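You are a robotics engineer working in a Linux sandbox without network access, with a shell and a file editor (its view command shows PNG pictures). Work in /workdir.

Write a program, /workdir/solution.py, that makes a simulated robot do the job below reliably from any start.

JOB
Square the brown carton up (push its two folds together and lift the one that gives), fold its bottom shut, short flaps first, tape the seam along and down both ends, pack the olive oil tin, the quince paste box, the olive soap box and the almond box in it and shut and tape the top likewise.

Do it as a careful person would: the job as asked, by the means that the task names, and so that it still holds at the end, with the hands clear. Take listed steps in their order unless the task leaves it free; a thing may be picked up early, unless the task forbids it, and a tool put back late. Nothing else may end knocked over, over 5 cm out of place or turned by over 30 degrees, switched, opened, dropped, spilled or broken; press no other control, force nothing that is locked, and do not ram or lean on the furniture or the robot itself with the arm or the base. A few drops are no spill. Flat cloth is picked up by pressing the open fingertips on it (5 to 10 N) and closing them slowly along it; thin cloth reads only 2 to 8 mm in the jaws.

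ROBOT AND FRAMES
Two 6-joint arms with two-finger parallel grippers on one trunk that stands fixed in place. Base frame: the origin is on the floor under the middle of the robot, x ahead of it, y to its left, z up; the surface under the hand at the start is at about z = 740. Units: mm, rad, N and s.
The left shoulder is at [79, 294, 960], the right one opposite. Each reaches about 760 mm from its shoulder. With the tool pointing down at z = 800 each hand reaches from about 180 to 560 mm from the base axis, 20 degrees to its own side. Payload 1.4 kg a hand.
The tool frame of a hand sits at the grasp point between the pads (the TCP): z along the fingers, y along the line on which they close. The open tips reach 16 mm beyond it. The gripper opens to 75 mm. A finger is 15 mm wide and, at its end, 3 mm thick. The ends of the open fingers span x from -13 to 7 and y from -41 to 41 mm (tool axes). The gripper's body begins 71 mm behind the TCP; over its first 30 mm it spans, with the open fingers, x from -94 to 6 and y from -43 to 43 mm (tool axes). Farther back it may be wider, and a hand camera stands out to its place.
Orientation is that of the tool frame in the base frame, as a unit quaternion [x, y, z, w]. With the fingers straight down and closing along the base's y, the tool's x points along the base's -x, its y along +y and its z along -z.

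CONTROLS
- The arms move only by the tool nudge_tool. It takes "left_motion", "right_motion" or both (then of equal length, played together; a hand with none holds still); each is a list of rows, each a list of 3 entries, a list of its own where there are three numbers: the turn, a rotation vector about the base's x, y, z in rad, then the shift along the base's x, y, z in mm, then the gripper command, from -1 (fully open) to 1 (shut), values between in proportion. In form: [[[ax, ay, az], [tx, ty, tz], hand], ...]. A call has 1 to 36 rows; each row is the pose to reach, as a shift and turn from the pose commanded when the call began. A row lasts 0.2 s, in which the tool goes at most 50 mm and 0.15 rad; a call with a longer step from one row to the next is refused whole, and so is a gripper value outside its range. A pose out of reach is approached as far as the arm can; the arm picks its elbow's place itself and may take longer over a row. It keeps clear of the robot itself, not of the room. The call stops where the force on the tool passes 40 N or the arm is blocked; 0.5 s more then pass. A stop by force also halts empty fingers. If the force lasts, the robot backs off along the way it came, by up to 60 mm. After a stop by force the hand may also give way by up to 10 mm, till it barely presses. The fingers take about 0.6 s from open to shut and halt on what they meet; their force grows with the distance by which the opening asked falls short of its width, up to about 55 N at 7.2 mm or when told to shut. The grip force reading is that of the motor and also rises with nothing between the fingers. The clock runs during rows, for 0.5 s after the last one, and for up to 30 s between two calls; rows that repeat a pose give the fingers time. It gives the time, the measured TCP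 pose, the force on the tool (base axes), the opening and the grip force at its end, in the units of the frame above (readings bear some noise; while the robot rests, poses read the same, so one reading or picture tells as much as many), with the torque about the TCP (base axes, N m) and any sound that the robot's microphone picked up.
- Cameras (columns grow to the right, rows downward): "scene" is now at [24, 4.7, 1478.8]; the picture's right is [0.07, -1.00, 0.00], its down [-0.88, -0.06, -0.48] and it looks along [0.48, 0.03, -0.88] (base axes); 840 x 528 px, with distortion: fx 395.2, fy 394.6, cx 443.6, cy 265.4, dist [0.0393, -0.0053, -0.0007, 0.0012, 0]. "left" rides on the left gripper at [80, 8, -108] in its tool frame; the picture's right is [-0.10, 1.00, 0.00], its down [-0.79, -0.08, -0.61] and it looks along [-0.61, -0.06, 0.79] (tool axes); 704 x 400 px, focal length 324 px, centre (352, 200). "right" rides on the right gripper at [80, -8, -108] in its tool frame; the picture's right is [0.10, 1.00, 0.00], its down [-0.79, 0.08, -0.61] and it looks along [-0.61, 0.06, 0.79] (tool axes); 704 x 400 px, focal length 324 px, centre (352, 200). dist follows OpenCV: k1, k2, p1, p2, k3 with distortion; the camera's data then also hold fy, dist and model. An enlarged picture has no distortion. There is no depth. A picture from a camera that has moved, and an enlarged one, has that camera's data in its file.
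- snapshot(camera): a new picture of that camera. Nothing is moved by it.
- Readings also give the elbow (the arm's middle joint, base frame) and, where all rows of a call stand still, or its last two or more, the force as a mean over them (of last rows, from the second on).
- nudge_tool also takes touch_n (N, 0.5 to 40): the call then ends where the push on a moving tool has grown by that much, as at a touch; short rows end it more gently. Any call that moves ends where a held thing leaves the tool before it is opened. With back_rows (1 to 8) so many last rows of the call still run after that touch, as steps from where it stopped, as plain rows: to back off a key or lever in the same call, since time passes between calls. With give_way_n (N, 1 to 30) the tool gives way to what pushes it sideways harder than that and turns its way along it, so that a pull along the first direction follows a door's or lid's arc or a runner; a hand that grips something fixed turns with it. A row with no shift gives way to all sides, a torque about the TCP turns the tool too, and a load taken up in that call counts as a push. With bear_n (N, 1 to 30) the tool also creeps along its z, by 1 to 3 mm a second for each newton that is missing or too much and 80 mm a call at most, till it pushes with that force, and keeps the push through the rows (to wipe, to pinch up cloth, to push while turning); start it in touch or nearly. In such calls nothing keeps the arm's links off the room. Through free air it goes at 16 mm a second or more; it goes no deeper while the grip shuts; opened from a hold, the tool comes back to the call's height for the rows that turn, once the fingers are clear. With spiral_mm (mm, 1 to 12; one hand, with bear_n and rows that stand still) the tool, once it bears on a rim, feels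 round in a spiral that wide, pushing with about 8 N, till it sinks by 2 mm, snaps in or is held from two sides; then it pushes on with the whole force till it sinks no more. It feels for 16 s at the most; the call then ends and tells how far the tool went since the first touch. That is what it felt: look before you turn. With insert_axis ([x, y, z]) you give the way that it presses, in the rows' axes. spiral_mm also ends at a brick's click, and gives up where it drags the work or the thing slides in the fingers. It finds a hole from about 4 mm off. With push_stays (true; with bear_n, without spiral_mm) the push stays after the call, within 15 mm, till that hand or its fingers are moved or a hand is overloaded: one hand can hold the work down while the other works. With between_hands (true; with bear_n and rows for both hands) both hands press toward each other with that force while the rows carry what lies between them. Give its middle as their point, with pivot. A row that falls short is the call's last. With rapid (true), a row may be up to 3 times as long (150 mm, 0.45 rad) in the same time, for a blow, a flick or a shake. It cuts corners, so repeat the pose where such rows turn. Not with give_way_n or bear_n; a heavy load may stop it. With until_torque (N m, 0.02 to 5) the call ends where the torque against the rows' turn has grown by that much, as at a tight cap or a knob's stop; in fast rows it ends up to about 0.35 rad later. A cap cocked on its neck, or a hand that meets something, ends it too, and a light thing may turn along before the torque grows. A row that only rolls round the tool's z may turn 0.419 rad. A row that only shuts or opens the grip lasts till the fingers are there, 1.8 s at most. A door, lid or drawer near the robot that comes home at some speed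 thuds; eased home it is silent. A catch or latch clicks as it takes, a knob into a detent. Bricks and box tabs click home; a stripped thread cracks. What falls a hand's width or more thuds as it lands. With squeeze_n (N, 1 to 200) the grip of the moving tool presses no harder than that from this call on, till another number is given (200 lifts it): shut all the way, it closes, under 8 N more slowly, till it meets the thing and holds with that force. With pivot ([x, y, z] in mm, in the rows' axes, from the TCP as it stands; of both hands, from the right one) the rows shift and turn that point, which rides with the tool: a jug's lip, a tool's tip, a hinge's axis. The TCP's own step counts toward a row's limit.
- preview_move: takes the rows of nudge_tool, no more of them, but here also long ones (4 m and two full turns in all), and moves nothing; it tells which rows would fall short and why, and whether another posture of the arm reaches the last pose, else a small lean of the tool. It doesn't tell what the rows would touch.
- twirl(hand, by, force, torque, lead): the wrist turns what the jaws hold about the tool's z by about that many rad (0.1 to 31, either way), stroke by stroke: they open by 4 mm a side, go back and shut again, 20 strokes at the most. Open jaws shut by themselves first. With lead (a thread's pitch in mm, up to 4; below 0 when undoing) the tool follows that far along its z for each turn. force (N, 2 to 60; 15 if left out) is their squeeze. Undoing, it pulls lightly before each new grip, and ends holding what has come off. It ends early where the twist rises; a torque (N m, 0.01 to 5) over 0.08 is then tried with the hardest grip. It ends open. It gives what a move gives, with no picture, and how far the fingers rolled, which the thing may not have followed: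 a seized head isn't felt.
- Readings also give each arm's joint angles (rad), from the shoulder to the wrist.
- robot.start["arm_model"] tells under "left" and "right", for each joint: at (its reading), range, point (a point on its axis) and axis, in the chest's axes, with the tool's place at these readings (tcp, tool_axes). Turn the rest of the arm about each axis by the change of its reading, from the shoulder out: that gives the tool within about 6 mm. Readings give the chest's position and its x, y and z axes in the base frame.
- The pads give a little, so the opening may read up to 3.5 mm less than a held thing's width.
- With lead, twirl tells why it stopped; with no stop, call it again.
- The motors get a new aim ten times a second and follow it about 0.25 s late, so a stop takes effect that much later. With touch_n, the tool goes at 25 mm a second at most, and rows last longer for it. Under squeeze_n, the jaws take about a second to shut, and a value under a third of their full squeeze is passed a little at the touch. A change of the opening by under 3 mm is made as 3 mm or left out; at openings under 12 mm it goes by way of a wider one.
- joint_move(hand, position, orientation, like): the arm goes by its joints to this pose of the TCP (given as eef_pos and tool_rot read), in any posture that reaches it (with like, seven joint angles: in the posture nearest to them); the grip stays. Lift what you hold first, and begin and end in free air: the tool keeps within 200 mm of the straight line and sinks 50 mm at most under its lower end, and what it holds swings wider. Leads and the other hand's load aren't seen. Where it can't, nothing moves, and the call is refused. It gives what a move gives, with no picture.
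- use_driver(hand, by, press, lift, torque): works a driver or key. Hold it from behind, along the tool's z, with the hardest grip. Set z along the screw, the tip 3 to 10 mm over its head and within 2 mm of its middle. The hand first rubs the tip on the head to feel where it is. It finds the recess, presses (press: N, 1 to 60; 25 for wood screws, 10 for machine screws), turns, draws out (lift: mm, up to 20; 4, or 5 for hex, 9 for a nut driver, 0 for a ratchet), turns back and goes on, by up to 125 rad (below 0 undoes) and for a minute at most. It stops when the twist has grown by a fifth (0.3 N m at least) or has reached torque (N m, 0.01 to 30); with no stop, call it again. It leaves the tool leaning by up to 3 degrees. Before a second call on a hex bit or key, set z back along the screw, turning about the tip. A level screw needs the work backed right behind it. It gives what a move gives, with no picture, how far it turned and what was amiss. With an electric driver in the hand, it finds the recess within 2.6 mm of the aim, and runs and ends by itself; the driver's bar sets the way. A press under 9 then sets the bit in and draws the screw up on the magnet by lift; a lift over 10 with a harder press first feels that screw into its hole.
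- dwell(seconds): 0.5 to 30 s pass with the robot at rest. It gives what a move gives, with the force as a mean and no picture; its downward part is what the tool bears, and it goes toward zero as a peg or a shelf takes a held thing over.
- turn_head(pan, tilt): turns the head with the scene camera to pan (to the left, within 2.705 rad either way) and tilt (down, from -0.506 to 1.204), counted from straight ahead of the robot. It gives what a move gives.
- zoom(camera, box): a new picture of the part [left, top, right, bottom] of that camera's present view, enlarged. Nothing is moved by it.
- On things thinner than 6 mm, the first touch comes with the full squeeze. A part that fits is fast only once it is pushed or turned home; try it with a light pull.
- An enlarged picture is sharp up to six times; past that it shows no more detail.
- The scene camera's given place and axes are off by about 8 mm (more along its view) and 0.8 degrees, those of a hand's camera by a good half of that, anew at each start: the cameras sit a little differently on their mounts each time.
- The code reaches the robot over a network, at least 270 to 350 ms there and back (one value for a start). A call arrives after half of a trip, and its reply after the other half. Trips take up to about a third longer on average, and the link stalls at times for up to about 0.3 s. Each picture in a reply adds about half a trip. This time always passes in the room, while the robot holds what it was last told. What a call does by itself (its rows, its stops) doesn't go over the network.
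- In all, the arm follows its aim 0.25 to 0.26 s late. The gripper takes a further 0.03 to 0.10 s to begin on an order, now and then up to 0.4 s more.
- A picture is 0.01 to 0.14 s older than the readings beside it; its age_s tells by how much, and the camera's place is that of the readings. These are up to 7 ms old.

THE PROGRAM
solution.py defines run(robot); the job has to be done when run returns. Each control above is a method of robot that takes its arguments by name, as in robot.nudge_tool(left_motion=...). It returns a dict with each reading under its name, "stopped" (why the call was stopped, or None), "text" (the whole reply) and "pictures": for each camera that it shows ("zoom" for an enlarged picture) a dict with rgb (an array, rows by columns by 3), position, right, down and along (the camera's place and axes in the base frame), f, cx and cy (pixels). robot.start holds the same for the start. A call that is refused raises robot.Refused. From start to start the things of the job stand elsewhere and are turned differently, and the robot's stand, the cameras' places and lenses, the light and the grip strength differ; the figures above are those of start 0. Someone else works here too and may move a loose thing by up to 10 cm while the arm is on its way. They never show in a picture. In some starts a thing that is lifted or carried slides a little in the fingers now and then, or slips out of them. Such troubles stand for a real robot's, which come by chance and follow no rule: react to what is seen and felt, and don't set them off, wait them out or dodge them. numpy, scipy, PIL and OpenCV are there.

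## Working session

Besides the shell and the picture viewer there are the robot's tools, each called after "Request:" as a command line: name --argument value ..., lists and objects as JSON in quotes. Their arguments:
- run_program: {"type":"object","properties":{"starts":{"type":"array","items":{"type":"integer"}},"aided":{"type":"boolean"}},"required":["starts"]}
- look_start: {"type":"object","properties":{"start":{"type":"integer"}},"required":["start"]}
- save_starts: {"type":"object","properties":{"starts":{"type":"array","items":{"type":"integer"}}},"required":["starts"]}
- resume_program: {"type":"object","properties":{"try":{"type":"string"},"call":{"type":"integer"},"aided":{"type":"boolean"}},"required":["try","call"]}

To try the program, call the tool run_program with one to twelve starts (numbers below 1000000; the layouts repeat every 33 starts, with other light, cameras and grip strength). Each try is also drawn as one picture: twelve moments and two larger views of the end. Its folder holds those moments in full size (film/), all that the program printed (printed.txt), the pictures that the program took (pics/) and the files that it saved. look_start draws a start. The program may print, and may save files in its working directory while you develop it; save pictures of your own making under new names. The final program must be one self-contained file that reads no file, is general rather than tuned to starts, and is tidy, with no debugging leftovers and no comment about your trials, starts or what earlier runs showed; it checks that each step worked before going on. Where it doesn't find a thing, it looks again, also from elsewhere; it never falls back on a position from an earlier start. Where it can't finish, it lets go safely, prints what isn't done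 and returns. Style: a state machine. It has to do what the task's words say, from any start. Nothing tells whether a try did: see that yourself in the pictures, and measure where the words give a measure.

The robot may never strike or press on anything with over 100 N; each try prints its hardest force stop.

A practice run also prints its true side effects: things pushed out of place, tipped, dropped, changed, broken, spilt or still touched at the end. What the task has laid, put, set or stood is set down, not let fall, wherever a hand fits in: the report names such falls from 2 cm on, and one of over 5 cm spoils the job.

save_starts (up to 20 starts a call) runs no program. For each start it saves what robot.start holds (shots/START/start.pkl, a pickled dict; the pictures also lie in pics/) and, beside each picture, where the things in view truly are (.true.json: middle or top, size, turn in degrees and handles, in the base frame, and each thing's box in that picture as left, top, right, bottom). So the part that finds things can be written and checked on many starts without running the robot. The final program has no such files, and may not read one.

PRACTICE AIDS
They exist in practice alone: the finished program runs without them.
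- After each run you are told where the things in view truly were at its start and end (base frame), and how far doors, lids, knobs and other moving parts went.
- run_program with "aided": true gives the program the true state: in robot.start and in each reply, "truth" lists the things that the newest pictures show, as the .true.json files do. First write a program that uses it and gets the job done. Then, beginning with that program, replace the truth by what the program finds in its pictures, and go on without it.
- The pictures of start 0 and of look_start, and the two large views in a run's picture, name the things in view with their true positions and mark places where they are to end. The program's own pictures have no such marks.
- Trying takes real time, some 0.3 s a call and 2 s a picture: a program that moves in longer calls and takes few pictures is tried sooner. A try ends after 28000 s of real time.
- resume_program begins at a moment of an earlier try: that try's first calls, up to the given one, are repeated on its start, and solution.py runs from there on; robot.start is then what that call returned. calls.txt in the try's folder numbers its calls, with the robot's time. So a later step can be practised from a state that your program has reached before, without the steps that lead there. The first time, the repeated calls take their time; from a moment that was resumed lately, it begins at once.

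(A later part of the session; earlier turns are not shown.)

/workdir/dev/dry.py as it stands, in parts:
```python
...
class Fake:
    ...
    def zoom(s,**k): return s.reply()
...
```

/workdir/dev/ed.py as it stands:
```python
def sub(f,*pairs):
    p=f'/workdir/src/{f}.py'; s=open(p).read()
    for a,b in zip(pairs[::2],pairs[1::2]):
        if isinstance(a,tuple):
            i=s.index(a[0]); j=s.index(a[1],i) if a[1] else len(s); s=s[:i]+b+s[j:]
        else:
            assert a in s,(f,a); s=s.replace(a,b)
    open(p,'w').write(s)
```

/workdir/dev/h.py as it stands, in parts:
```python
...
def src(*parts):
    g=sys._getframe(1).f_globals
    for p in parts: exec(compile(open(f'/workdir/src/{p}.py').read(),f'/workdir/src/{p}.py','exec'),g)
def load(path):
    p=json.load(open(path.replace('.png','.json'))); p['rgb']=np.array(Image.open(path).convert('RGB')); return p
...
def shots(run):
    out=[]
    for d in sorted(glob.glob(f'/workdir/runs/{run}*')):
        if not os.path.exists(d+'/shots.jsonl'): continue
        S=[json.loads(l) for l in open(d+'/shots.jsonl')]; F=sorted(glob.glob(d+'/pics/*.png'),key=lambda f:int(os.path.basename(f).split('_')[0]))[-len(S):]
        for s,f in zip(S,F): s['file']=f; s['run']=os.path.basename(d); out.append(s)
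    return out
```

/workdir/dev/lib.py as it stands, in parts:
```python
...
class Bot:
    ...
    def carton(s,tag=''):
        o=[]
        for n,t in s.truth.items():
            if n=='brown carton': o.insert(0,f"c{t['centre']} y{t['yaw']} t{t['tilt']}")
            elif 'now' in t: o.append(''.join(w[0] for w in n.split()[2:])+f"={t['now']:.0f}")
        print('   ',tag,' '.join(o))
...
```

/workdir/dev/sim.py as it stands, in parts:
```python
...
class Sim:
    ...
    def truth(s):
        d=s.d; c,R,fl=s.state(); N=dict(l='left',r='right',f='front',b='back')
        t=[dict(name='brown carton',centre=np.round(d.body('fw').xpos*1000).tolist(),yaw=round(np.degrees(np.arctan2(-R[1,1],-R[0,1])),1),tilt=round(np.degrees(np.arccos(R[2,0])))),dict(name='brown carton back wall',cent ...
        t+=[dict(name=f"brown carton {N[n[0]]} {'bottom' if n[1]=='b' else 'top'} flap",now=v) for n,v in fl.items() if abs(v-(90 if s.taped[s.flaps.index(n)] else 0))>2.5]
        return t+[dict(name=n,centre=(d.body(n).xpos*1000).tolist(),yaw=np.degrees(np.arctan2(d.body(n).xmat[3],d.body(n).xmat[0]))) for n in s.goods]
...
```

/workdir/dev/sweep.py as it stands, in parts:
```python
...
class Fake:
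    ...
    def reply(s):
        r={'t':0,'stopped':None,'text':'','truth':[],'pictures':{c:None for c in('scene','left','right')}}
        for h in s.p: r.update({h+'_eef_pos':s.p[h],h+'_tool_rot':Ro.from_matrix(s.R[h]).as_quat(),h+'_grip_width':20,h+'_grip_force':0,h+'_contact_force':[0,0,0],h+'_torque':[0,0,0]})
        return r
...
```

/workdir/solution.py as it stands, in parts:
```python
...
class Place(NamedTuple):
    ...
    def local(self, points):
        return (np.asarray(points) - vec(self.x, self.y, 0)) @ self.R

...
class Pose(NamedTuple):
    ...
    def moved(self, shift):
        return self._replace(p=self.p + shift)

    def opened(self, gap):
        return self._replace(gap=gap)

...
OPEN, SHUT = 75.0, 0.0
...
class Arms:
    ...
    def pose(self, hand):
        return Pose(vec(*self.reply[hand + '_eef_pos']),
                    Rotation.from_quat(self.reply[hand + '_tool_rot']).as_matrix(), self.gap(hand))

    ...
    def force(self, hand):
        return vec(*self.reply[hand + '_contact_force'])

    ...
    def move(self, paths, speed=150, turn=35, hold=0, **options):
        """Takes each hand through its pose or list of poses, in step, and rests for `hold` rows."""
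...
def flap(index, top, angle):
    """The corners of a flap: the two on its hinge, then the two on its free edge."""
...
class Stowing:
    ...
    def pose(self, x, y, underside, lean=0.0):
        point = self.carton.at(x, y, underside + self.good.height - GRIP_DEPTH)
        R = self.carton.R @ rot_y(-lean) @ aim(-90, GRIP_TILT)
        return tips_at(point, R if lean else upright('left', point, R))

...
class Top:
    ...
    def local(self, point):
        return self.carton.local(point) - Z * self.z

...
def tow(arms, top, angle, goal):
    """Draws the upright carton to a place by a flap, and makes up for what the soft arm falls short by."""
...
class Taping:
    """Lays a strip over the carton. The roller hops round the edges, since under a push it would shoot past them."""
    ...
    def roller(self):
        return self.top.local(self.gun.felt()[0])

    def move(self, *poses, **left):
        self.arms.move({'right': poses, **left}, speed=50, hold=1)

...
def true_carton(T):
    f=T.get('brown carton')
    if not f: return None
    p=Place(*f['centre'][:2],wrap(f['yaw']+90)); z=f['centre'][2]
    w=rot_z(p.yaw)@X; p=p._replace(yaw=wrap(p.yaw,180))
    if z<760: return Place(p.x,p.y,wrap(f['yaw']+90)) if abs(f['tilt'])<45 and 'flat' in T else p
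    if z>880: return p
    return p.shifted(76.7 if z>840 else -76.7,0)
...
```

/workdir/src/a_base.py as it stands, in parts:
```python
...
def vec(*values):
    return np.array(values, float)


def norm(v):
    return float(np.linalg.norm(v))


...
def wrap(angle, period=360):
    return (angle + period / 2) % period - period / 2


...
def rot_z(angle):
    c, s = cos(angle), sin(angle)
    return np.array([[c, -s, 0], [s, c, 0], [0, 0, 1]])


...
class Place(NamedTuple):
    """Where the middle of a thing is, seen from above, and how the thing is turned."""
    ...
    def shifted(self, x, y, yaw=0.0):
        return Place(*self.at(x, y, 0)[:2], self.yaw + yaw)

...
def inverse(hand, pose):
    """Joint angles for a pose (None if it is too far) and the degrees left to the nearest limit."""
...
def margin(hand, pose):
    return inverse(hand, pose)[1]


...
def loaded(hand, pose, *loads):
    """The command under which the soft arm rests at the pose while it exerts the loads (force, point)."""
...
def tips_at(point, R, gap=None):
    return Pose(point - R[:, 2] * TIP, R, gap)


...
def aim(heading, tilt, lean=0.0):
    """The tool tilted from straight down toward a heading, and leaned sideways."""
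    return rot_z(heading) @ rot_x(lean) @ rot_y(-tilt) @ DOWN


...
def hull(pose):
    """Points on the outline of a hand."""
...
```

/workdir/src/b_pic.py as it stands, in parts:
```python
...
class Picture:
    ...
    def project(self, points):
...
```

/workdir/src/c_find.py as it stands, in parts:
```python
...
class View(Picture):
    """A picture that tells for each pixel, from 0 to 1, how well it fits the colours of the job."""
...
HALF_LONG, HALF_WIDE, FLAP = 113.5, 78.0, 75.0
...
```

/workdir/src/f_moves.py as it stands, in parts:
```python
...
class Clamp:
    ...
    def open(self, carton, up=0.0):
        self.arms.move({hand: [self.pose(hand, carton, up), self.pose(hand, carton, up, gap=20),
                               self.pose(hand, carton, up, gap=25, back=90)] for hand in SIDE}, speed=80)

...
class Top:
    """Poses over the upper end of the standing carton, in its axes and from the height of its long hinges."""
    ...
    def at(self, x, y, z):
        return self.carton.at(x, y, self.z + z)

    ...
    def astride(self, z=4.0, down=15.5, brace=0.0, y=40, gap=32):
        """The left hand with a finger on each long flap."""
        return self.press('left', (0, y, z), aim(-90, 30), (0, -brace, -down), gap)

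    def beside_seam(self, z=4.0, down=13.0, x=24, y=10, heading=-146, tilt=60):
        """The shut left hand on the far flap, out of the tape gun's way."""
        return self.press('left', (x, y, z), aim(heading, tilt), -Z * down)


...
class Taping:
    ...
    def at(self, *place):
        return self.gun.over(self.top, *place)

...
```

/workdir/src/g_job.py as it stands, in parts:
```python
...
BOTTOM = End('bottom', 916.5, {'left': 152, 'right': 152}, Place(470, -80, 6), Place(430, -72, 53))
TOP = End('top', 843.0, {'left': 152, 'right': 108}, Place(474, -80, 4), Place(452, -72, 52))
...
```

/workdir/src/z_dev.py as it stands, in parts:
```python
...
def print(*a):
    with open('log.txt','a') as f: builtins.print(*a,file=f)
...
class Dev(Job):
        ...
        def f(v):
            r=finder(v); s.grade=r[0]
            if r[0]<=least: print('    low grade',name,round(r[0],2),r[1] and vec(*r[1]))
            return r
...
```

View /workdir/m.png

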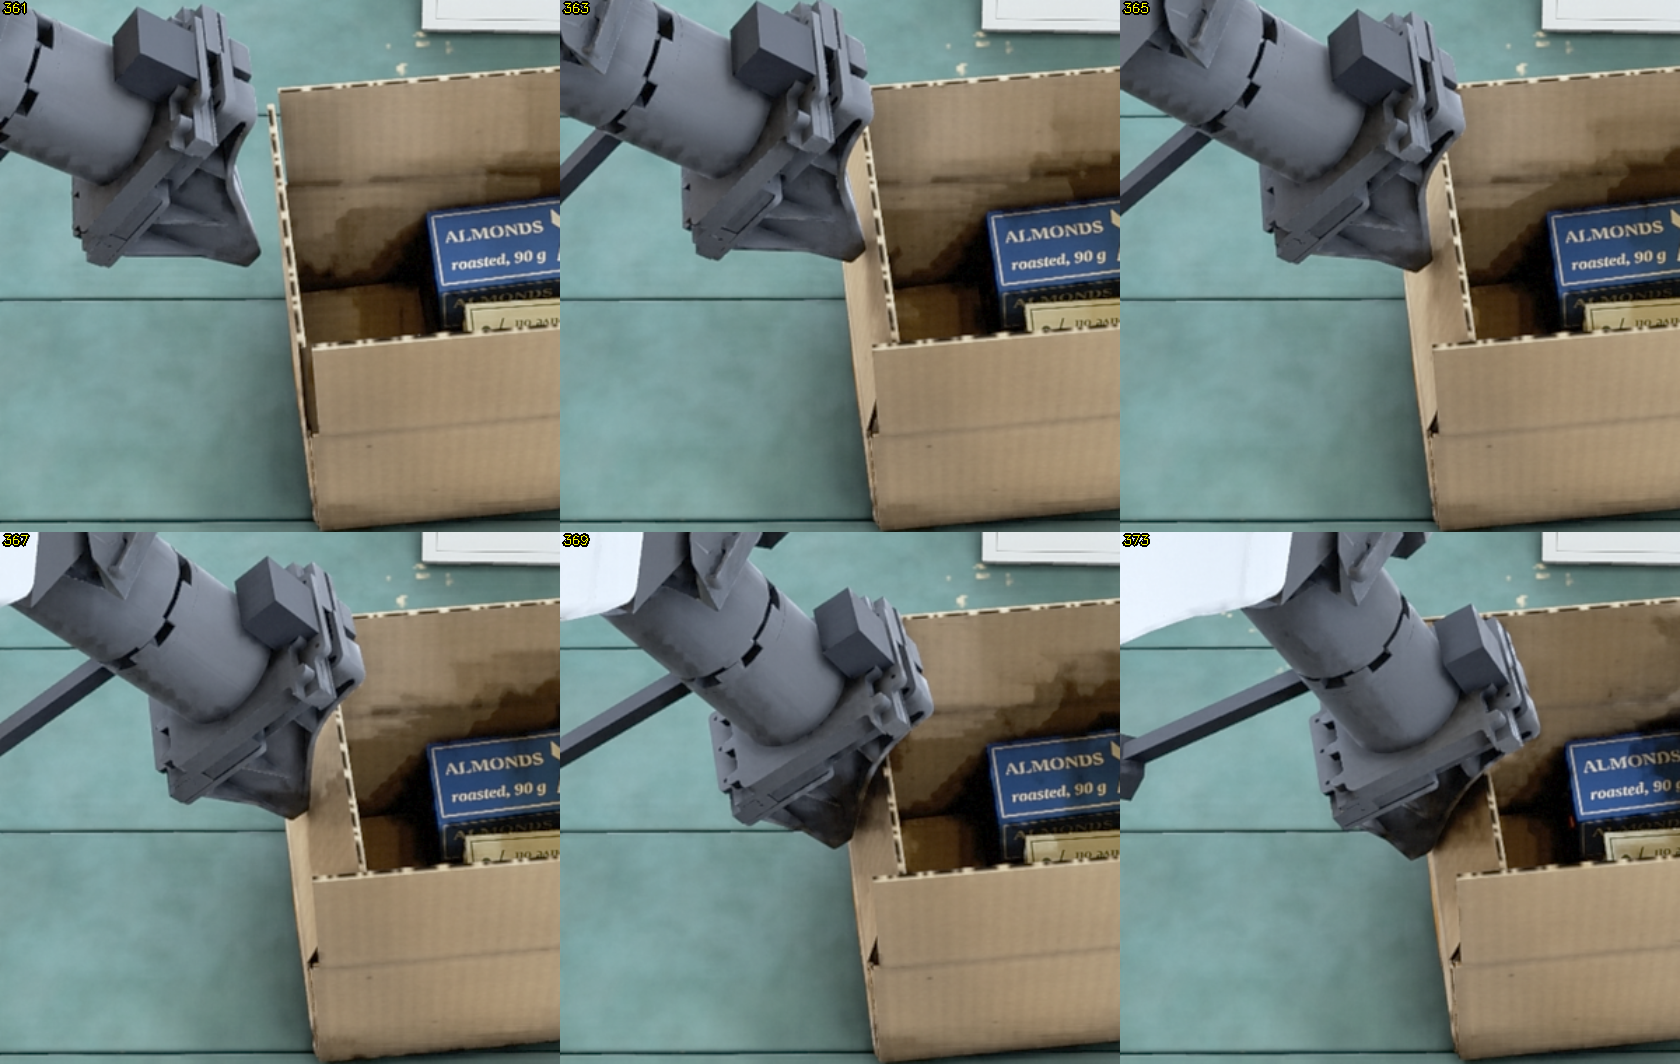

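```bash
cd /workdir/dev; cat > e1.py <<'E'
from ed import sub
sub('f_moves',
"self.harder = min(self.harder + 1.3 * (felt < angle - 8), 5)","self.harder = np.clip(self.harder + 1.3 * (felt < angle - 8) - 1.3 * (felt > angle + 5), 0, 5)")
E
python3 e1.py; cat h.py | head -30; cd ..; ls runs/130_start48/pics | tail -5; python3 - <<'E'
import json
for l in open('/workdir/runs/130_start48/shots.jsonl'):
    s=json.loads(l)
    if s['n']>190 and s['n']<245: print(s['n'],s['tag'])
E
cat dev/ttrace.py; cat tl
```

```text
import sys,json,glob,os,re,time,importlib
sys.path.insert(0,'/workdir')
import numpy as np, cv2
from PIL import Image
np.set_printoptions(suppress=True,precision=1,linewidth=170)
def src(*parts):
    g=sys._getframe(1).f_globals
    for p in parts: exec(compile(open(f'/workdir/src/{p}.py').read(),f'/workdir/src/{p}.py','exec'),g)
def load(path):
    p=json.load(open(path.replace('.png','.json'))); p['rgb']=np.array(Image.open(path).convert('RGB')); return p
def save(ims,cols=3,name='/workdir/m.png',w=None):
    if w: ims=[cv2.resize(i,(w,int(i.shape[0]*w/i.shape[1])),interpolation=cv2.INTER_AREA) for i in ims]
    ims=[np.dstack([i]*3) if i.ndim==2 else i for i in ims]
    H=max(i.shape[0] for i in ims);W=max(i.shape[1] for i in ims)
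    M=np.zeros((H*((len(ims)+cols-1)//cols),W*cols,3),np.uint8)
    for k,i in enumerate(ims): M[k//cols*H:k//cols*H+i.shape[0],k%cols*W:k%cols*W+i.shape[1]]=i
    Image.fromarray(M).save(name)
def label(im,t,at=(3,12)):
    im=np.ascontiguousarray(im); cv2.putText(im,str(t),at,0,0.42,(0,0,0),3); cv2.putText(im,str(t),at,0,0.42,(255,255,0),1); return im
def layout(i):
    o={}
    for f in sorted(glob.glob(f'/workdir/shots/{i%33}/pics/*.true.json')):
        for x in json.load(open(f))['things']: o[x['name']]=x
    return o
def shots(run):
    out=[]
    for d in sorted(glob.glob(f'/workdir/runs/{run}*')):
        if not os.path.exists(d+'/shots.jsonl'): continue
        S=[json.loads(l) for l in open(d+'/shots.jsonl')]; F=sorted(glob.glob(d+'/pics/*.png'),key=lambda f:int(os.path.basename(f).split('_')[0]))[-len(S):]
        for s,f in zip(S,F): s['file']=f; s['run']=os.path.basename(d); out.append(s)
422_zoom.png
424_zoom.json
424_zoom.png
458_zoom.json
458_zoom.png
201 check_tape
203 tape
204 tape
207 tape
208 tape
210 tape
242 check_tape
244 tape
_mv=Taping.move
def _m(s,*p,**k):
    _mv(s,*p,**k); print('  T',s.arms.robot.n,s.roller().round(),(s.arms.force('right')@s.top.carton.R).round()[1:],'L',(s.top.carton.local(s.arms.pose('left').tips)-Z*s.top.z).round(),round(norm(s.arms.lag('left'))),*re.findall(r'\b(?:rip|snap)\b',s.arms.reply['text']))
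Taping.move=_m
#!/bin/bash
# tl run [n]: taping log
for d in /workdir/runs/$1*; do echo "== $(basename $d)"; grep -v -E 'heard: [a-z, ]*$' $d/log.txt | tail -${2:-60} | cut -c1-170 | sed 's/  */ /g; s/\. / /g; s/\.\]/]/g; s/\[ /[/g'; done
```

```bash
cd /workdir; ./sh 130_start48 3 560 201-201 242-242 328-328 130_start56:194-194 315-315; cat > dev/th.py <<'E'
from h import *
src('a_base','b_pic','c_find')
for r in sys.argv[1:]:
  for s in shots(r):
    if s['tag']!='check_tape': continue
    v=View(load(s['file']),vec(*s['mount']),vec(*s['white'])); f=s['truth'].get('brown carton')
    if not f: continue
    p=Place(*f['centre'][:2],wrap(f['yaw']+90,180)); carton=p.shifted(76.7 if f['centre'][2]>840 else -76.7,0); hinge=916.5 if s['end']=='bottom' else 843
    def strength(x, y, z): return ndimage.map_coordinates(v.strength, v.project(carton.at(x, y, hinge + z)[None])[:, ::-1].T, order=1)[0]
    def excess(y, z): return min(strength(x, y, z) for x in (-6, 6)) - min(strength(x, y, z) for x in (-55, 55))
    print(s['run'],s['n'],s['end'],round(carton.yaw),(100*vec(*[excess(y,4) for y in range(-104,105,13)])).astype(int),(100*vec(*[excess(HALF_LONG,z) for z in (-8,-16,-24,-32,-40,-48)])).astype(int))
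E
cd dev; python3 th.py 130_
```

```text
130_start48 201 bottom 64 [15 14 15 16 18 21 23 25 27 29 30 31 35 40 43 45 45] [-3 -4 -3 -2 -3 -1]
130_start48 242 bottom 70 [12 10 12 14 14 13 15 18 19 22 26 27 32 33 35 38 40] [-2 -2 -2 -1 -1 -1]
130_start48 328 bottom 71 [15 14 13 14 15 16 17 20 21 24 27 29 31 37 41 43 44] [0 0 0 2 0 0]
130_start48 415 bottom 71 [14 14 14 14 17 19 21 24 25 28 31 32 36 40 44 45 46] [-1 -1 -1  0 -1 -1]
130_start51 170 bottom 57 [24 23 22 21 22 26 27 28 28 29 30 34 40 44 46 48 49] [67 68 69 72 73 56]
130_start51 422 top 53 [17 16 19 21 22 21 23 23 24 26 30 35 38 40 43 46 50] [77 76 76 72 76 77]
130_start52 210 bottom 55 [17 17 18 20 21 23 25 26 27 29 29 32 35 38 40 43 44] [60 59 58 60 60 29]
130_start55 186 bottom 56 [21 21 21 22 25 28 28 30 31 30 31 38 42 44 46 47 49] [59 62 66 67 71 39]
130_start56 194 bottom 63 [12 12 13 14 17 19 21 24 25 26 29 33 37 41 42 44 46] [-1  0 -1 -2 -1 -1]
130_start56 315 bottom 60 [14 15 16 17 18 21 23 25 26 27 31 35 38 40 42 46 47] [76 75 75 74 74 32]
130_start57 196 bottom 56 [22 21 20 22 25 27 27 29 31 28 32 39 39 42 42 43 45] [64 56 62 62 62 33]
130_start57 402 top 49 [32 27 23 25 25 24 27 27 27 31 35 37 38 39 40 44 45] [64 64 62 58 61 59]
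130_start59 161 bottom 60 [19 20 21 23 26 28 30 31 31 33 38 40 44 47 47 51 52] [76 74 79 76 77 61]
```

View /workdir/m.png

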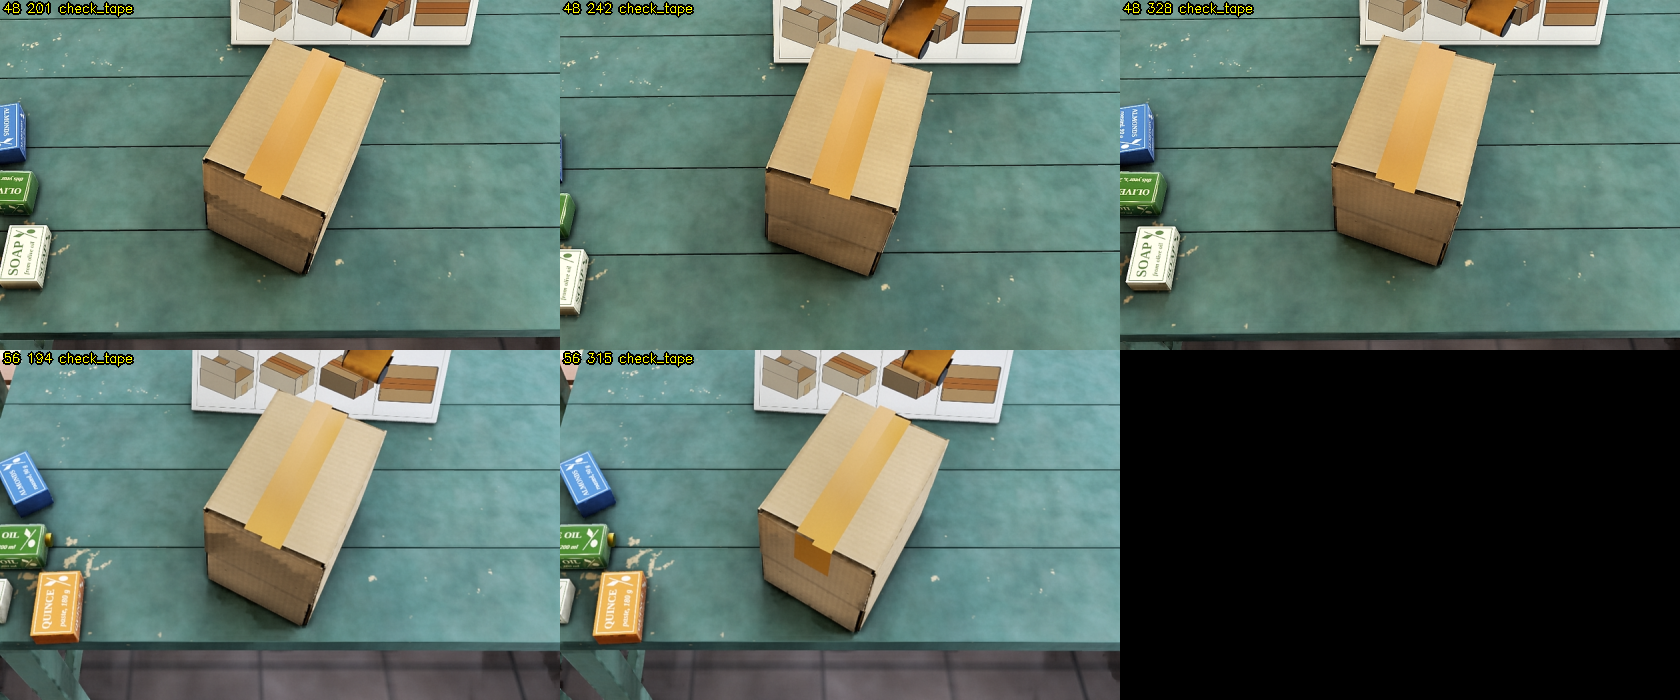

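```bash
cd /workdir; cat > dev/ttrace.py <<'E'
_mv=Taping.move
def _m(s,*p,**k):
    _mv(s,*p,**k); snd=re.findall(r'\b(?:rip|snap)\b',s.arms.reply['text']); ex=''
    if s.roller()[1]>TY:
        rb=s.arms.robot; rb.zoom(camera='scene',box=rb.job.eyes.box); c=true_carton(rb.truth); g=rb.truth.get('green tape gun')
        if c: ex=f"C {s.top.carton.local(c.at(0,0,0))[:2].round()} {c.yaw-s.top.carton.yaw:.0f} t{rb.truth['brown carton']['tilt']}"
    print('  T',s.arms.robot.n,s.roller().round(),(s.arms.force('right')@s.top.carton.R).round(),'L',(s.top.carton.local(s.arms.pose('left').tips)-Z*s.top.z).round(),(s.arms.force('left')@s.top.carton.R).round(),ex,*snd)
Taping.move=_m
TY=50
E
TR=1 FIX=0 ./dv check_tape 130_start48 154; cat dev/ttrace.py >> solution.py
```

```text
(no output)
```

Request:
resume_program --try "130_start48" --call 154 --aided true

```text
start 48: the program ran to its end; ended at 504 s after 58 calls; force stops 0; side effects: parcel gun is still touched; picture: runs/154_start48/film.png
truly, at the start (base frame, mm): brown carton middle [499.0, -145.0, 742.0], turned -78.0 degrees; olive oil tin middle [472.0, 95.0, 759.0], turned -105.0 degrees; brown carton inside top [456.0, -154.0, 818.0], turned -78.0 degrees; quince paste box middle [337.0, 92.0, 756.0], turned -58.0 degrees; olive soap box middle [465.0, 252.0, 755.0], turned 21.0 degrees; almond box middle [669.0, 17.0, 759.0], turned 164.0 degrees; brown carton left bottom flap middle [409.0, -128.0, 748.0], turned to 0.0 degrees (shut 90.0, open 0.0); brown carton front bottom flap middle [412.0, -163.0, 742.0], turned to 0.0 degrees (shut 90.0, open 0.0); brown carton left wall middle [492.0, -110.0, 748.0], turned to 2.0 degrees (shut 90.0, open 0.0); brown carton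 back bottom flap middle [443.0, -310.0, 751.0], turned to 0.0 degrees (shut 90.0, open 0.0); spindle block middle [400.0, 788.0, 755.0], turned -90.0 degrees; brown carton back wall middle [530.0, -291.0, 751.0], turned to 178.0 degrees (shut 90.0, open 0.0); brown carton left top flap middle [575.0, -93.0, 748.0], turned to 0.0 degrees (shut 90.0, open 0.0); brown carton front top flap middle [586.0, -126.0, 742.0], turned to 0.0 degrees (shut 90.0, open 0.0); steel press disc middle [560.0, 796.0, 806.0], turned 0.0 degrees; brown carton back top flap middle [617.0, -273.0, 751.0], turned to 0.0 degrees (shut 90.0, open 0.0)
truly, at the end (base frame, mm): brown carton middle [417.0, -165.0, 866.0], turned -27.0 degrees; olive oil tin middle [447.0, 328.0, 759.0], turned 88.0 degrees; brown carton inside top [452.0, -97.0, 911.0], turned -27.0 degrees; quince paste box middle [327.0, 345.0, 756.0], turned -1.0 degrees; olive soap box middle [349.0, 261.0, 755.0], turned 0.0 degrees; almond box middle [551.0, 328.0, 759.0], turned -170.0 degrees; green tape gun middle [603.0, -198.0, 1124.0], turned -67.0 degrees; brown carton right bottom flap middle [521.0, -130.0, 911.0], turned to 93.4 degrees (shut 90.0, open 0.0); brown carton back bottom flap middle [475.0, -65.0, 917.0], turned to 90.4 degrees (shut 90.0, open 0.0); brown carton front bottom flap middle [435.0, -131.0, 917.0], turned to 90.3 degrees (shut 90.0, open 0.0); brown carton right wall middle [555.0, -148.0, 866.0], turned to 87.4 degrees (shut 90.0, open 0.0); brown carton left bottom flap middle [388.0, -66.0, 910.0], turned to 94.5 degrees (shut 90.0, open 0.0); brown carton back wall middle [492.0, -31.0, 866.0], turned to 92.6 degrees (shut 90.0, open 0.0); spindle block middle [400.0, 788.0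, 755.0], turned -90.0 degrees; brown carton left wall middle [355.0, -48.0, 866.0], turned to 87.4 degrees (shut 90.0, open 0.0); steel press disc middle [560.0, 796.0, 806.0], turned 0.0 degrees
truly, parts that move: brown carton left bottom flap turns from 90 (shut) to 0 (open) degrees: 0 at the start, -0.7 to 162.9 on the way, 94.5 at the end; brown carton front bottom flap turns from 90 (shut) to 0 (open) degrees: 0 at the start, 0 to 90.4 on the way, 90.3 at the end; brown carton left wall turns from 90 (shut) to 0 (open) degrees: 2 at the start, 2 to 135 on the way, 87.4 at the end; brown carton back bottom flap turns from 90 (shut) to 0 (open) degrees: 0 at the start, 0 to 90.4 on the way, 90.4 at the end; brown carton back wall turns from 90 (shut) to 0 (open) degrees: 178 at the start, 45 to 178 on the way, 92.6 at the end; brown carton left top flap turns from 90 (shut) to 0 (open) degrees: 0 at the start, 0 to 0.7 on the way, 0.7 at the end; brown carton front top flap turns from 90 (shut) to 0 (open) degrees: 0 at the start, -0.9 to 5 on the way, -0.2 at the end; brown carton back top flap turns from 90 (shut) to 0 (open) degrees: 0 at the start, 0 to 2.8 on the way, 0.8 at the end
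```

```bash
cd /workdir; ./tl 154 45
```

```text
== 154_start48
[154 t0] survey
[154 t0] tape
 roller off [-10.5 -4.6 0.8] slope 86 tilt 86
 roller err [1.4 1.2 0.1] across [1.5 0.7 -0.4]
 carton [424 -78 58] err [2.6 -1.2 -0.1] g0.90 [49.9] t90 bbf=48 bw=93 fbf=49 lbf=94 rbf=93 rtf=-0 
 T 171 [-4 -142 -54] [2 -3 -3] L [-4 42 1] [-0 -1 15] 
 T 172 [-3 -141 -52] [1 -1 -4] L [-4 42 1] [-1 -0 15] 
 T 173 [-3 -121 -47] [-0 -2 -5] L [-4 40 2] [-1 1 16] 
 T 174 [-3 -121 -55] [1 -7 -4] L [-4 40 2] [-0 1 15] 
 T 175 [-3 -121 -27] [-1 -6 -6] L [-4 40 2] [-1 1 15] rip
 T 176 [-3 -121 0] [-1 -5 -6] L [-4 40 2] [-0 1 15] rip
 T 177 [-1 -130 27] [-1 1 -6] L [-4 42 1] [-0 -0 15] 
 T 178 [-3 -97 28] [2 -3 -2] L [-4 42 1] [-1 -1 15] 
 T 179 [-4 -91 13] [1 -3 4] L [-4 42 1] [-1 0 14] rip
 T 180 [-3 -64 12] [-0 -3 4] L [-4 42 1] [-1 0 13] rip
 T 183 [5 86 9] [0 -2 6] L [99 31 45] [-2 2 -0] C [3 2] -1 t90 rip rip rip rip
 T 186 [-1 128 5] [-1 -0 -3] L [28 11 1] [-0 2 12] C [1 3] -1 t90 rip
 T 188 [-3 144 9] [-0 -2 -3] L [27 11 1] [-0 0 12] C [1 3] -1 t90
 T 190 [0 145 -7] [-1 0 -2] L [27 10 1] [0 1 13] C [1 3] -1 t90
 T 192 [-12 118 -3] [3 5 -4] L [27 10 1] [1 1 12] C [1 -5] 0 t90
 T 194 [-12 118 -4] [1 6 -3] L [27 10 1] [-1 0 13] C [1 -5] 0 t90
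 T 196 [-19 109 -2] [1 6 -4] L [27 10 1] [-1 1 12] C [-1 -14] 2 t90
 T 198 [-20 108 -21] [-0 5 -3] L [27 10 1] [-0 1 12] C [-1 -14] 2 t90
 T 200 [-19 109 -48] [-1 6 -2] L [27 10 1] [-1 1 13] C [-1 -14] 2 t90
 T 202 [-27 91 -50] [2 4 -6] L [27 10 1] [-1 1 12] C [-2 -32] 5 t90
 T 204 [-25 90 -53] [-0 4 -6] L [27 10 1] [0 1 13] C [-2 -32] 5 t90
 T 206 [-22 92 -53] [-1 5 -5] L [27 10 1] [0 1 12] C [-1 -32] 5 t90 snap
 T 208 [-4 149 -54] [-2 -2 -5] L [27 10 1] [-0 1 12] C [-1 -31] 5 t90
[210 t497] check_tape
 [451.8 -96.7 63 ] bbf=90 bw=93 fbf=90 lbf=94 lw=87 rbf=93 rtf=-0 rw=87
Done.
```

```bash
cd /workdir/dev; cat > k1.py <<'E'
from h import *
src('a_base','b_pic','c_find','d_eyes','e_plan','f_moves','g_job')
np.set_printoptions(precision=2)
def dq(hand,c,p): return np.radians(inverse(hand,c)[0]-inverse(hand,p)[0])
for end in (BOTTOM,TOP):
  for dx,dy,dyaw in ((0,0,0),(25,-20,8),(-20,20,-8)):
    top=Top(Place(end.taping.x+dx,end.taping.y+dy,end.taping.yaw+dyaw),end.hinge); R0=top.carton.R
    print(end.name,dx,dy,dyaw)
    for name,f in (('now',lambda k:top.beside_seam(down=13*k)),('astride',lambda k:top.astride(down=15.5*k,brace=2*k))):
        print('  ',name,round(margin('left',f(0))),round(margin('left',f(1))),dq('left',f(1),f(0)),round(norm(f(1).p-f(0).p)))
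    for nm,R,x,gap in (('A',aim(-90,35,-25),38,75),('A2',aim(-100,38,-28),38,75),('B',aim(-146,55)@rot_z(90),50,75),('B-',aim(-146,55)@rot_z(-90),50,75)):
        up=R[:,1]*np.sign(R[2,1]); pt=vec(x,10,3)
        def f(k):
            return loaded('left',tips_at(top.at(*(pt-up*gap/2)),R0@R,gap),(R0@vec(0,3.5,-11)*k,top.at(*pt)))
        H=top.local(hull(f(0))); ins=(abs(H[:,0])<80)&(abs(H[:,1])<115)
        print('  ',nm,round(margin('left',f(0))),round(margin('left',f(1))),dq('left',f(1),f(0)),round(norm(f(1).p-f(0).p)),'lower tip',(pt-up*gap).round(),'minx',H[:,0].min().round(),'minz in',H[ins,2].min().round(),'minz',H[:,2].min().round())
E
python3 k1.py
```

```text
bottom 0 0 0
   now 37 44 [ 0.    0.08  0.06  0.13  0.13 -0.  ] 86
   astride 48 43 [-0.    0.09  0.06  0.09 -0.01 -0.  ] 75
   A 60 50 [ 0.    0.07  0.06  0.17  0.09 -0.05] 87 lower tip [106.  10. -29.] minx 34.0 minz in 1.0 minz -34.0
   A2 53 49 [ 0.    0.07  0.05  0.15  0.11 -0.05] 81 lower tip [103.  -1. -32.] minx 34.0 minz in 1.0 minz -37.0
   B 2 4 [0.   0.07 0.06 0.19 0.13 0.03] 99 lower tip [ 86.  34. -58.] minx 50.0 minz in -69.0 minz -78.0
   B- 36 46 [ 0.    0.06  0.05  0.09  0.16 -0.06] 72 lower tip [ 86.  34. -58.] minx 45.0 minz in 5.0 minz -61.0
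bottom 25 -20 8
   now 43 49 [ 0.    0.08  0.06  0.17  0.1  -0.  ] 99
   astride 41 37 [-0.    0.1   0.06  0.09 -0.01 -0.  ] 79
   A 63 52 [ 0.    0.07  0.06  0.2   0.07 -0.05] 97 lower tip [106.  10. -29.] minx 34.0 minz in 1.0 minz -34.0
   A2 59 53 [ 0.    0.07  0.06  0.18  0.08 -0.05] 91 lower tip [103.  -1. -32.] minx 34.0 minz in 1.0 minz -37.0
   B 2 4 [0.   0.07 0.06 0.24 0.08 0.03] 114 lower tip [ 86.  34. -58.] minx 44.0 minz in -67.0 minz -71.0
   B- 41 48 [ 0.    0.07  0.05  0.13  0.13 -0.06] 80 lower tip [ 86.  34. -58.] minx 45.0 minz in 5.0 minz -61.0
bottom -20 20 -8
   now 32 40 [ 0.    0.07  0.05  0.09  0.15 -0.  ] 76
   astride 51 46 [-0.    0.08  0.06  0.09 -0.   -0.  ] 71
   A 55 47 [-0.    0.06  0.05  0.14  0.11 -0.05] 78 lower tip [106.  10. -29.] minx 34.0 minz in 1.0 minz -34.0
   A2 49 43 [-0.    0.06  0.05  0.11  0.13 -0.05] 72 lower tip [103.  -1. -32.] minx 34.0 minz in 1.0 minz -37.0
   B 2 4 [-0.    0.06  0.05  0.14  0.18  0.03] 86 lower tip [ 86.  34. -58.] minx 51.0 minz in -81.0 minz -81.0
   B- 34 35 [-0.    0.06  0.04  0.04  0.19 -0.06] 67 lower tip [ 86.  34. -58.] minx 45.0 minz in 5.0 minz -61.0
top 0 0 0
   now 35 43 [-0.    0.08  0.05  0.12  0.13 -0.  ] 88
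   astride 61 56 [-0.    0.09  0.06  0.09 -0.   -0.  ] 80
   A 61 60 [ 0.    0.07  0.06  0.17  0.1  -0.05] 93 lower tip [106.  10. -29.] minx 34.0 minz in 1.0 minz -34.0
   A2 52 58 [ 0.    0.07  0.05  0.14  0.11 -0.05] 86 lower tip [103.  -1. -32.] minx 34.0 minz in 1.0 minz -37.0
   B 2 4 [0.   0.07 0.06 0.18 0.14 0.03] 102 lower tip [ 86.  34. -58.] minx 52.0 minz in -69.0 minz -79.0
   B- 36 45 [ 0.    0.07  0.05  0.08  0.17 -0.06] 77 lower tip [ 86.  34. -58.] minx 45.0 minz in 5.0 minz -61.0
top 25 -20 8
   now 42 48 [-0.    0.09  0.06  0.16  0.11 -0.  ] 101
   astride 55 50 [-0.    0.1   0.06  0.09 -0.01 -0.  ] 85
   A 67 62 [ 0.    0.08  0.06  0.19  0.07 -0.05] 103 lower tip [106.  10. -29.] minx 34.0 minz in 1.0 minz -34.0
   A2 58 61 [ 0.    0.08  0.06  0.17  0.09 -0.05] 97 lower tip [103.  -1. -32.] minx 34.0 minz in 1.0 minz -37.0
   B 2 4 [0.   0.08 0.06 0.23 0.09 0.03] 117 lower tip [ 86.  34. -58.] minx 45.0 minz in -68.0 minz -73.0
   B- 40 48 [ 0.    0.07  0.05  0.12  0.14 -0.06] 84 lower tip [ 86.  34. -58.] minx 45.0 minz in 5.0 minz -61.0
top -20 20 -8
   now 31 40 [ 0.    0.08  0.05  0.08  0.16 -0.  ] 78
   astride 65 60 [ 0.    0.08  0.05  0.09  0.   -0.  ] 76
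   A 56 57 [-0.    0.07  0.05  0.13  0.12 -0.05] 83 lower tip [106.  10. -29.] minx 34.0 minz in 1.0 minz -34.0
   A2 48 51 [-0.    0.07  0.05  0.1   0.14 -0.05] 77 lower tip [103.  -1. -32.] minx 34.0 minz in 1.0 minz -37.0
   B 2 4 [-0.    0.07  0.05  0.13  0.18  0.03] 89 lower tip [ 86.  34. -58.] minx 49.0 minz in -81.0 minz -81.0
   B- 33 38 [-0.    0.07  0.04  0.03  0.19 -0.06] 72 lower tip [ 86.  34. -58.] minx 45.0 minz in 5.0 minz -61.0
```

```bash
cd /workdir/dev; cat > e1.py <<'E'
from ed import sub
sub('f_moves',
("    def beside_seam(self","\n\ndef tow("),
'''    def beside_seam(self, z=3.0, down=13.0, x=40, y=10, brace=0.0):
        """The open left hand, leaned out of the tape gun's way, with the pad of its upper finger on the far flap."""
        R, point = self.carton.R @ aim(-105, 32, -26), self.at(x, y, z)
        pose = tips_at(point - R[:, 1] * np.sign(R[2, 1]) * OPEN / 2, R, OPEN)
        return loaded('left', pose, (self.carton.R @ vec(0, brace, -down), point))
''',
"""               top.beside_seam(45, 0, 90, 70, -140), top.beside_seam(45, 0, 100, 30, -148, 62)]""",
"""               top.beside_seam(55, 0, 60, 80).opened(32), top.beside_seam(45, 0, 70, 20)]""",
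"[top.beside_seam(35, 0, 40), top.beside_seam(10, 0), top.beside_seam()]","[top.beside_seam(30, 0), top.beside_seam(10, 0), top.beside_seam()]",
"self.move(at(wall, -9, 34, -push).moved(lead))","self.move(at(wall, -9, 34, -push).moved(lead), left=self.top.beside_seam(brace=push - 3.5))",
)
E
python3 e1.py; cd ..; TR=1 FIX=0 ./dv check_tape 130_start48 154; cat dev/ttrace.py >> solution.py
```

```text
(no output)
```

Request:
resume_program --try "130_start48" --call 154 --aided true

```text
start 48: the program ran to its end; ended at 501 s after 56 calls; force stops 0; side effects: parcel gun is still touched; picture: runs/155_start48/film.png
truly, at the start (base frame, mm): brown carton middle [499.0, -145.0, 742.0], turned -78.0 degrees; olive oil tin middle [472.0, 95.0, 759.0], turned -105.0 degrees; brown carton inside top [456.0, -154.0, 818.0], turned -78.0 degrees; quince paste box middle [337.0, 92.0, 756.0], turned -58.0 degrees; olive soap box middle [465.0, 252.0, 755.0], turned 21.0 degrees; almond box middle [669.0, 17.0, 759.0], turned 164.0 degrees; brown carton left bottom flap middle [409.0, -128.0, 748.0], turned to 0.0 degrees (shut 90.0, open 0.0); brown carton front bottom flap middle [412.0, -163.0, 742.0], turned to 0.0 degrees (shut 90.0, open 0.0); brown carton left wall middle [492.0, -110.0, 748.0], turned to 2.0 degrees (shut 90.0, open 0.0); brown carton back bottom flap middle [443.0, -310.0, 751.0], turned to 0.0 degrees (shut 90.0, open 0.0); spindle block middle [400.0, 788.0, 755.0], turned -90.0 degrees; brown carton back wall middle [530.0, -291.0, 751.0], turned to 178.0 degrees (shut 90.0, open 0.0); brown carton left top flap middle [575.0, -93.0, 748.0], turned to 0.0 degrees (shut 90.0, open 0.0); brown carton front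 top flap middle [586.0, -126.0, 742.0], turned to 0.0 degrees (shut 90.0, open 0.0); steel press disc middle [560.0, 796.0, 806.0], turned 0.0 degrees; brown carton back top flap middle [617.0, -273.0, 751.0], turned to 0.0 degrees (shut 90.0, open 0.0)
truly, at the end (base frame, mm): brown carton middle [379.0, -139.0, 866.0], turned -32.0 degrees; olive oil tin middle [447.0, 328.0, 759.0], turned 88.0 degrees; brown carton inside top [420.0, -74.0, 911.0], turned -32.0 degrees; quince paste box middle [327.0, 345.0, 756.0], turned -1.0 degrees; olive soap box middle [349.0, 261.0, 755.0], turned 0.0 degrees; almond box middle [551.0, 328.0, 759.0], turned -170.0 degrees; green tape gun middle [602.0, -196.0, 1126.0], turned -67.0 degrees; brown carton right bottom flap middle [486.0, -114.0, 911.0], turned to 93.4 degrees (shut 90.0, open 0.0); brown carton right wall middle [518.0, -135.0, 866.0], turned to 87.5 degrees (shut 90.0, open 0.0); brown carton back bottom flap middle [446.0, -45.0, 917.0], turned to 90.4 degrees (shut 90.0, open 0.0); brown carton front bottom flap middle [400.0, -107.0, 917.0], turned to 90.4 degrees (shut 90.0, open 0.0); brown carton back wall middle [466.0, -13.0, 866.0], turned to 92.5 degrees (shut 90.0, open 0.0); brown carton left bottom flap middle [359.0, -38.0, 910.0], turned to 94.5 degrees (shut 90.0, open 0.0); spindle block middle [400.0, 788.0, 755.0], turned -90.0 degrees; steel press disc middle [560.0, 796.0, 806.0], turned 0.0 degrees; leaflet middle [845.0, -241.0, 873.0], turned -91.0 degrees
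truly, parts that move: brown carton left bottom flap turns from 90 (shut) to 0 (open) degrees: 0 at the start, 0 to 94.6 on the way, 94.5 at the end; brown carton front bottom flap turns from 90 (shut) to 0 (open) degrees: 0 at the start, 0 to 90.4 on the way, 90.4 at the end; brown carton left wall turns from 90 (shut) to 0 (open) degrees: 2 at the start, 2 to 87.5 on the way, 87.5 at the end; brown carton back bottom flap turns from 90 (shut) to 0 (open) degrees: 0 at the start, 0 to 90.4 on the way, 90.4 at the end; brown carton back wall turns from 90 (shut) to 0 (open) degrees: 178 at the start, 92.5 to 178 on the way, 92.5 at the end; brown carton left top flap turns from 90 (shut) to 0 (open) degrees: 0 at the start, 0 to 0.7 on the way, 0.7 at the end; brown carton front top flap turns from 90 (shut) to 0 (open) degrees: 0 at the start, -1.6 to 0.7 on the way, -1.5 at the end; brown carton back top flap turns from 90 (shut) to 0 (open) degrees: 0 at the start, 0 to 4 on the way, 0.7 at the end
```

```bash
cd /workdir; ./tl 155 18; ./sh 155 3 560 183-215
```

```text
== 155_start48
 T 179 [-2 -97 26] [2 -3 -2] L [-6 42 1] [-1 -0 15] 
 T 180 [-2 -98 28] [-1 1 -7] L [-6 42 1] [-2 -1 15] 
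 T 181 [-3 -92 13] [2 -4 3] L [-6 42 1] [-1 0 15] rip
 T 182 [-2 -62 12] [1 -2 6] L [-6 42 1] [-1 -0 15] rip
 T 185 [3 88 9] [-1 -3 7] L [103 12 31] [-2 6 -1] C [3 2] -1 t90 rip rip rip rip
 T 188 [-1 128 5] [1 -1 -2] L [77 5 -14] [-0 1 13] C [1 3] -1 t90 rip
 T 190 [-4 144 9] [-2 -2 -4] L [77 5 -14] [1 2 14] C [1 3] -1 t90
 T 192 [-1 145 -6] [-0 -0 -2] L [77 5 -14] [1 0 14] C [1 3] -1 t90
 T 194 [-8 125 -4] [0 6 -4] L [75 6 -15] [0 3 12] C [0 2] -1 t90
 T 196 [-8 124 -4] [2 8 -4] L [75 7 -15] [1 -0 12] C [0 2] -1 t90 rip
 T 198 [-7 125 -25] [-1 5 -2] L [75 7 -15] [-0 -1 12] C [0 2] -1 t90 rip
 T 200 [-8 125 -51] [-1 6 -2] L [75 7 -15] [-0 -0 13] C [0 2] -1 t90 rip
 T 202 [-5 123 -55] [1 7 -6] L [75 7 -15] [0 -1 13] C [0 2] -1 t90
 T 204 [-4 122 -55] [0 5 -6] L [75 6 -15] [1 -0 12] C [-0 3] 0 t90 snap
 T 206 [-5 147 -57] [-3 -2 -4] L [75 7 -15] [-0 -1 13] C [-0 3] 0 t90
[208 t495] check_tape
 [419.6 -74 58 ] bbf=90 bw=92 fbf=90 lbf=94 rbf=93 rtf=-0 rw=88
Done.
```

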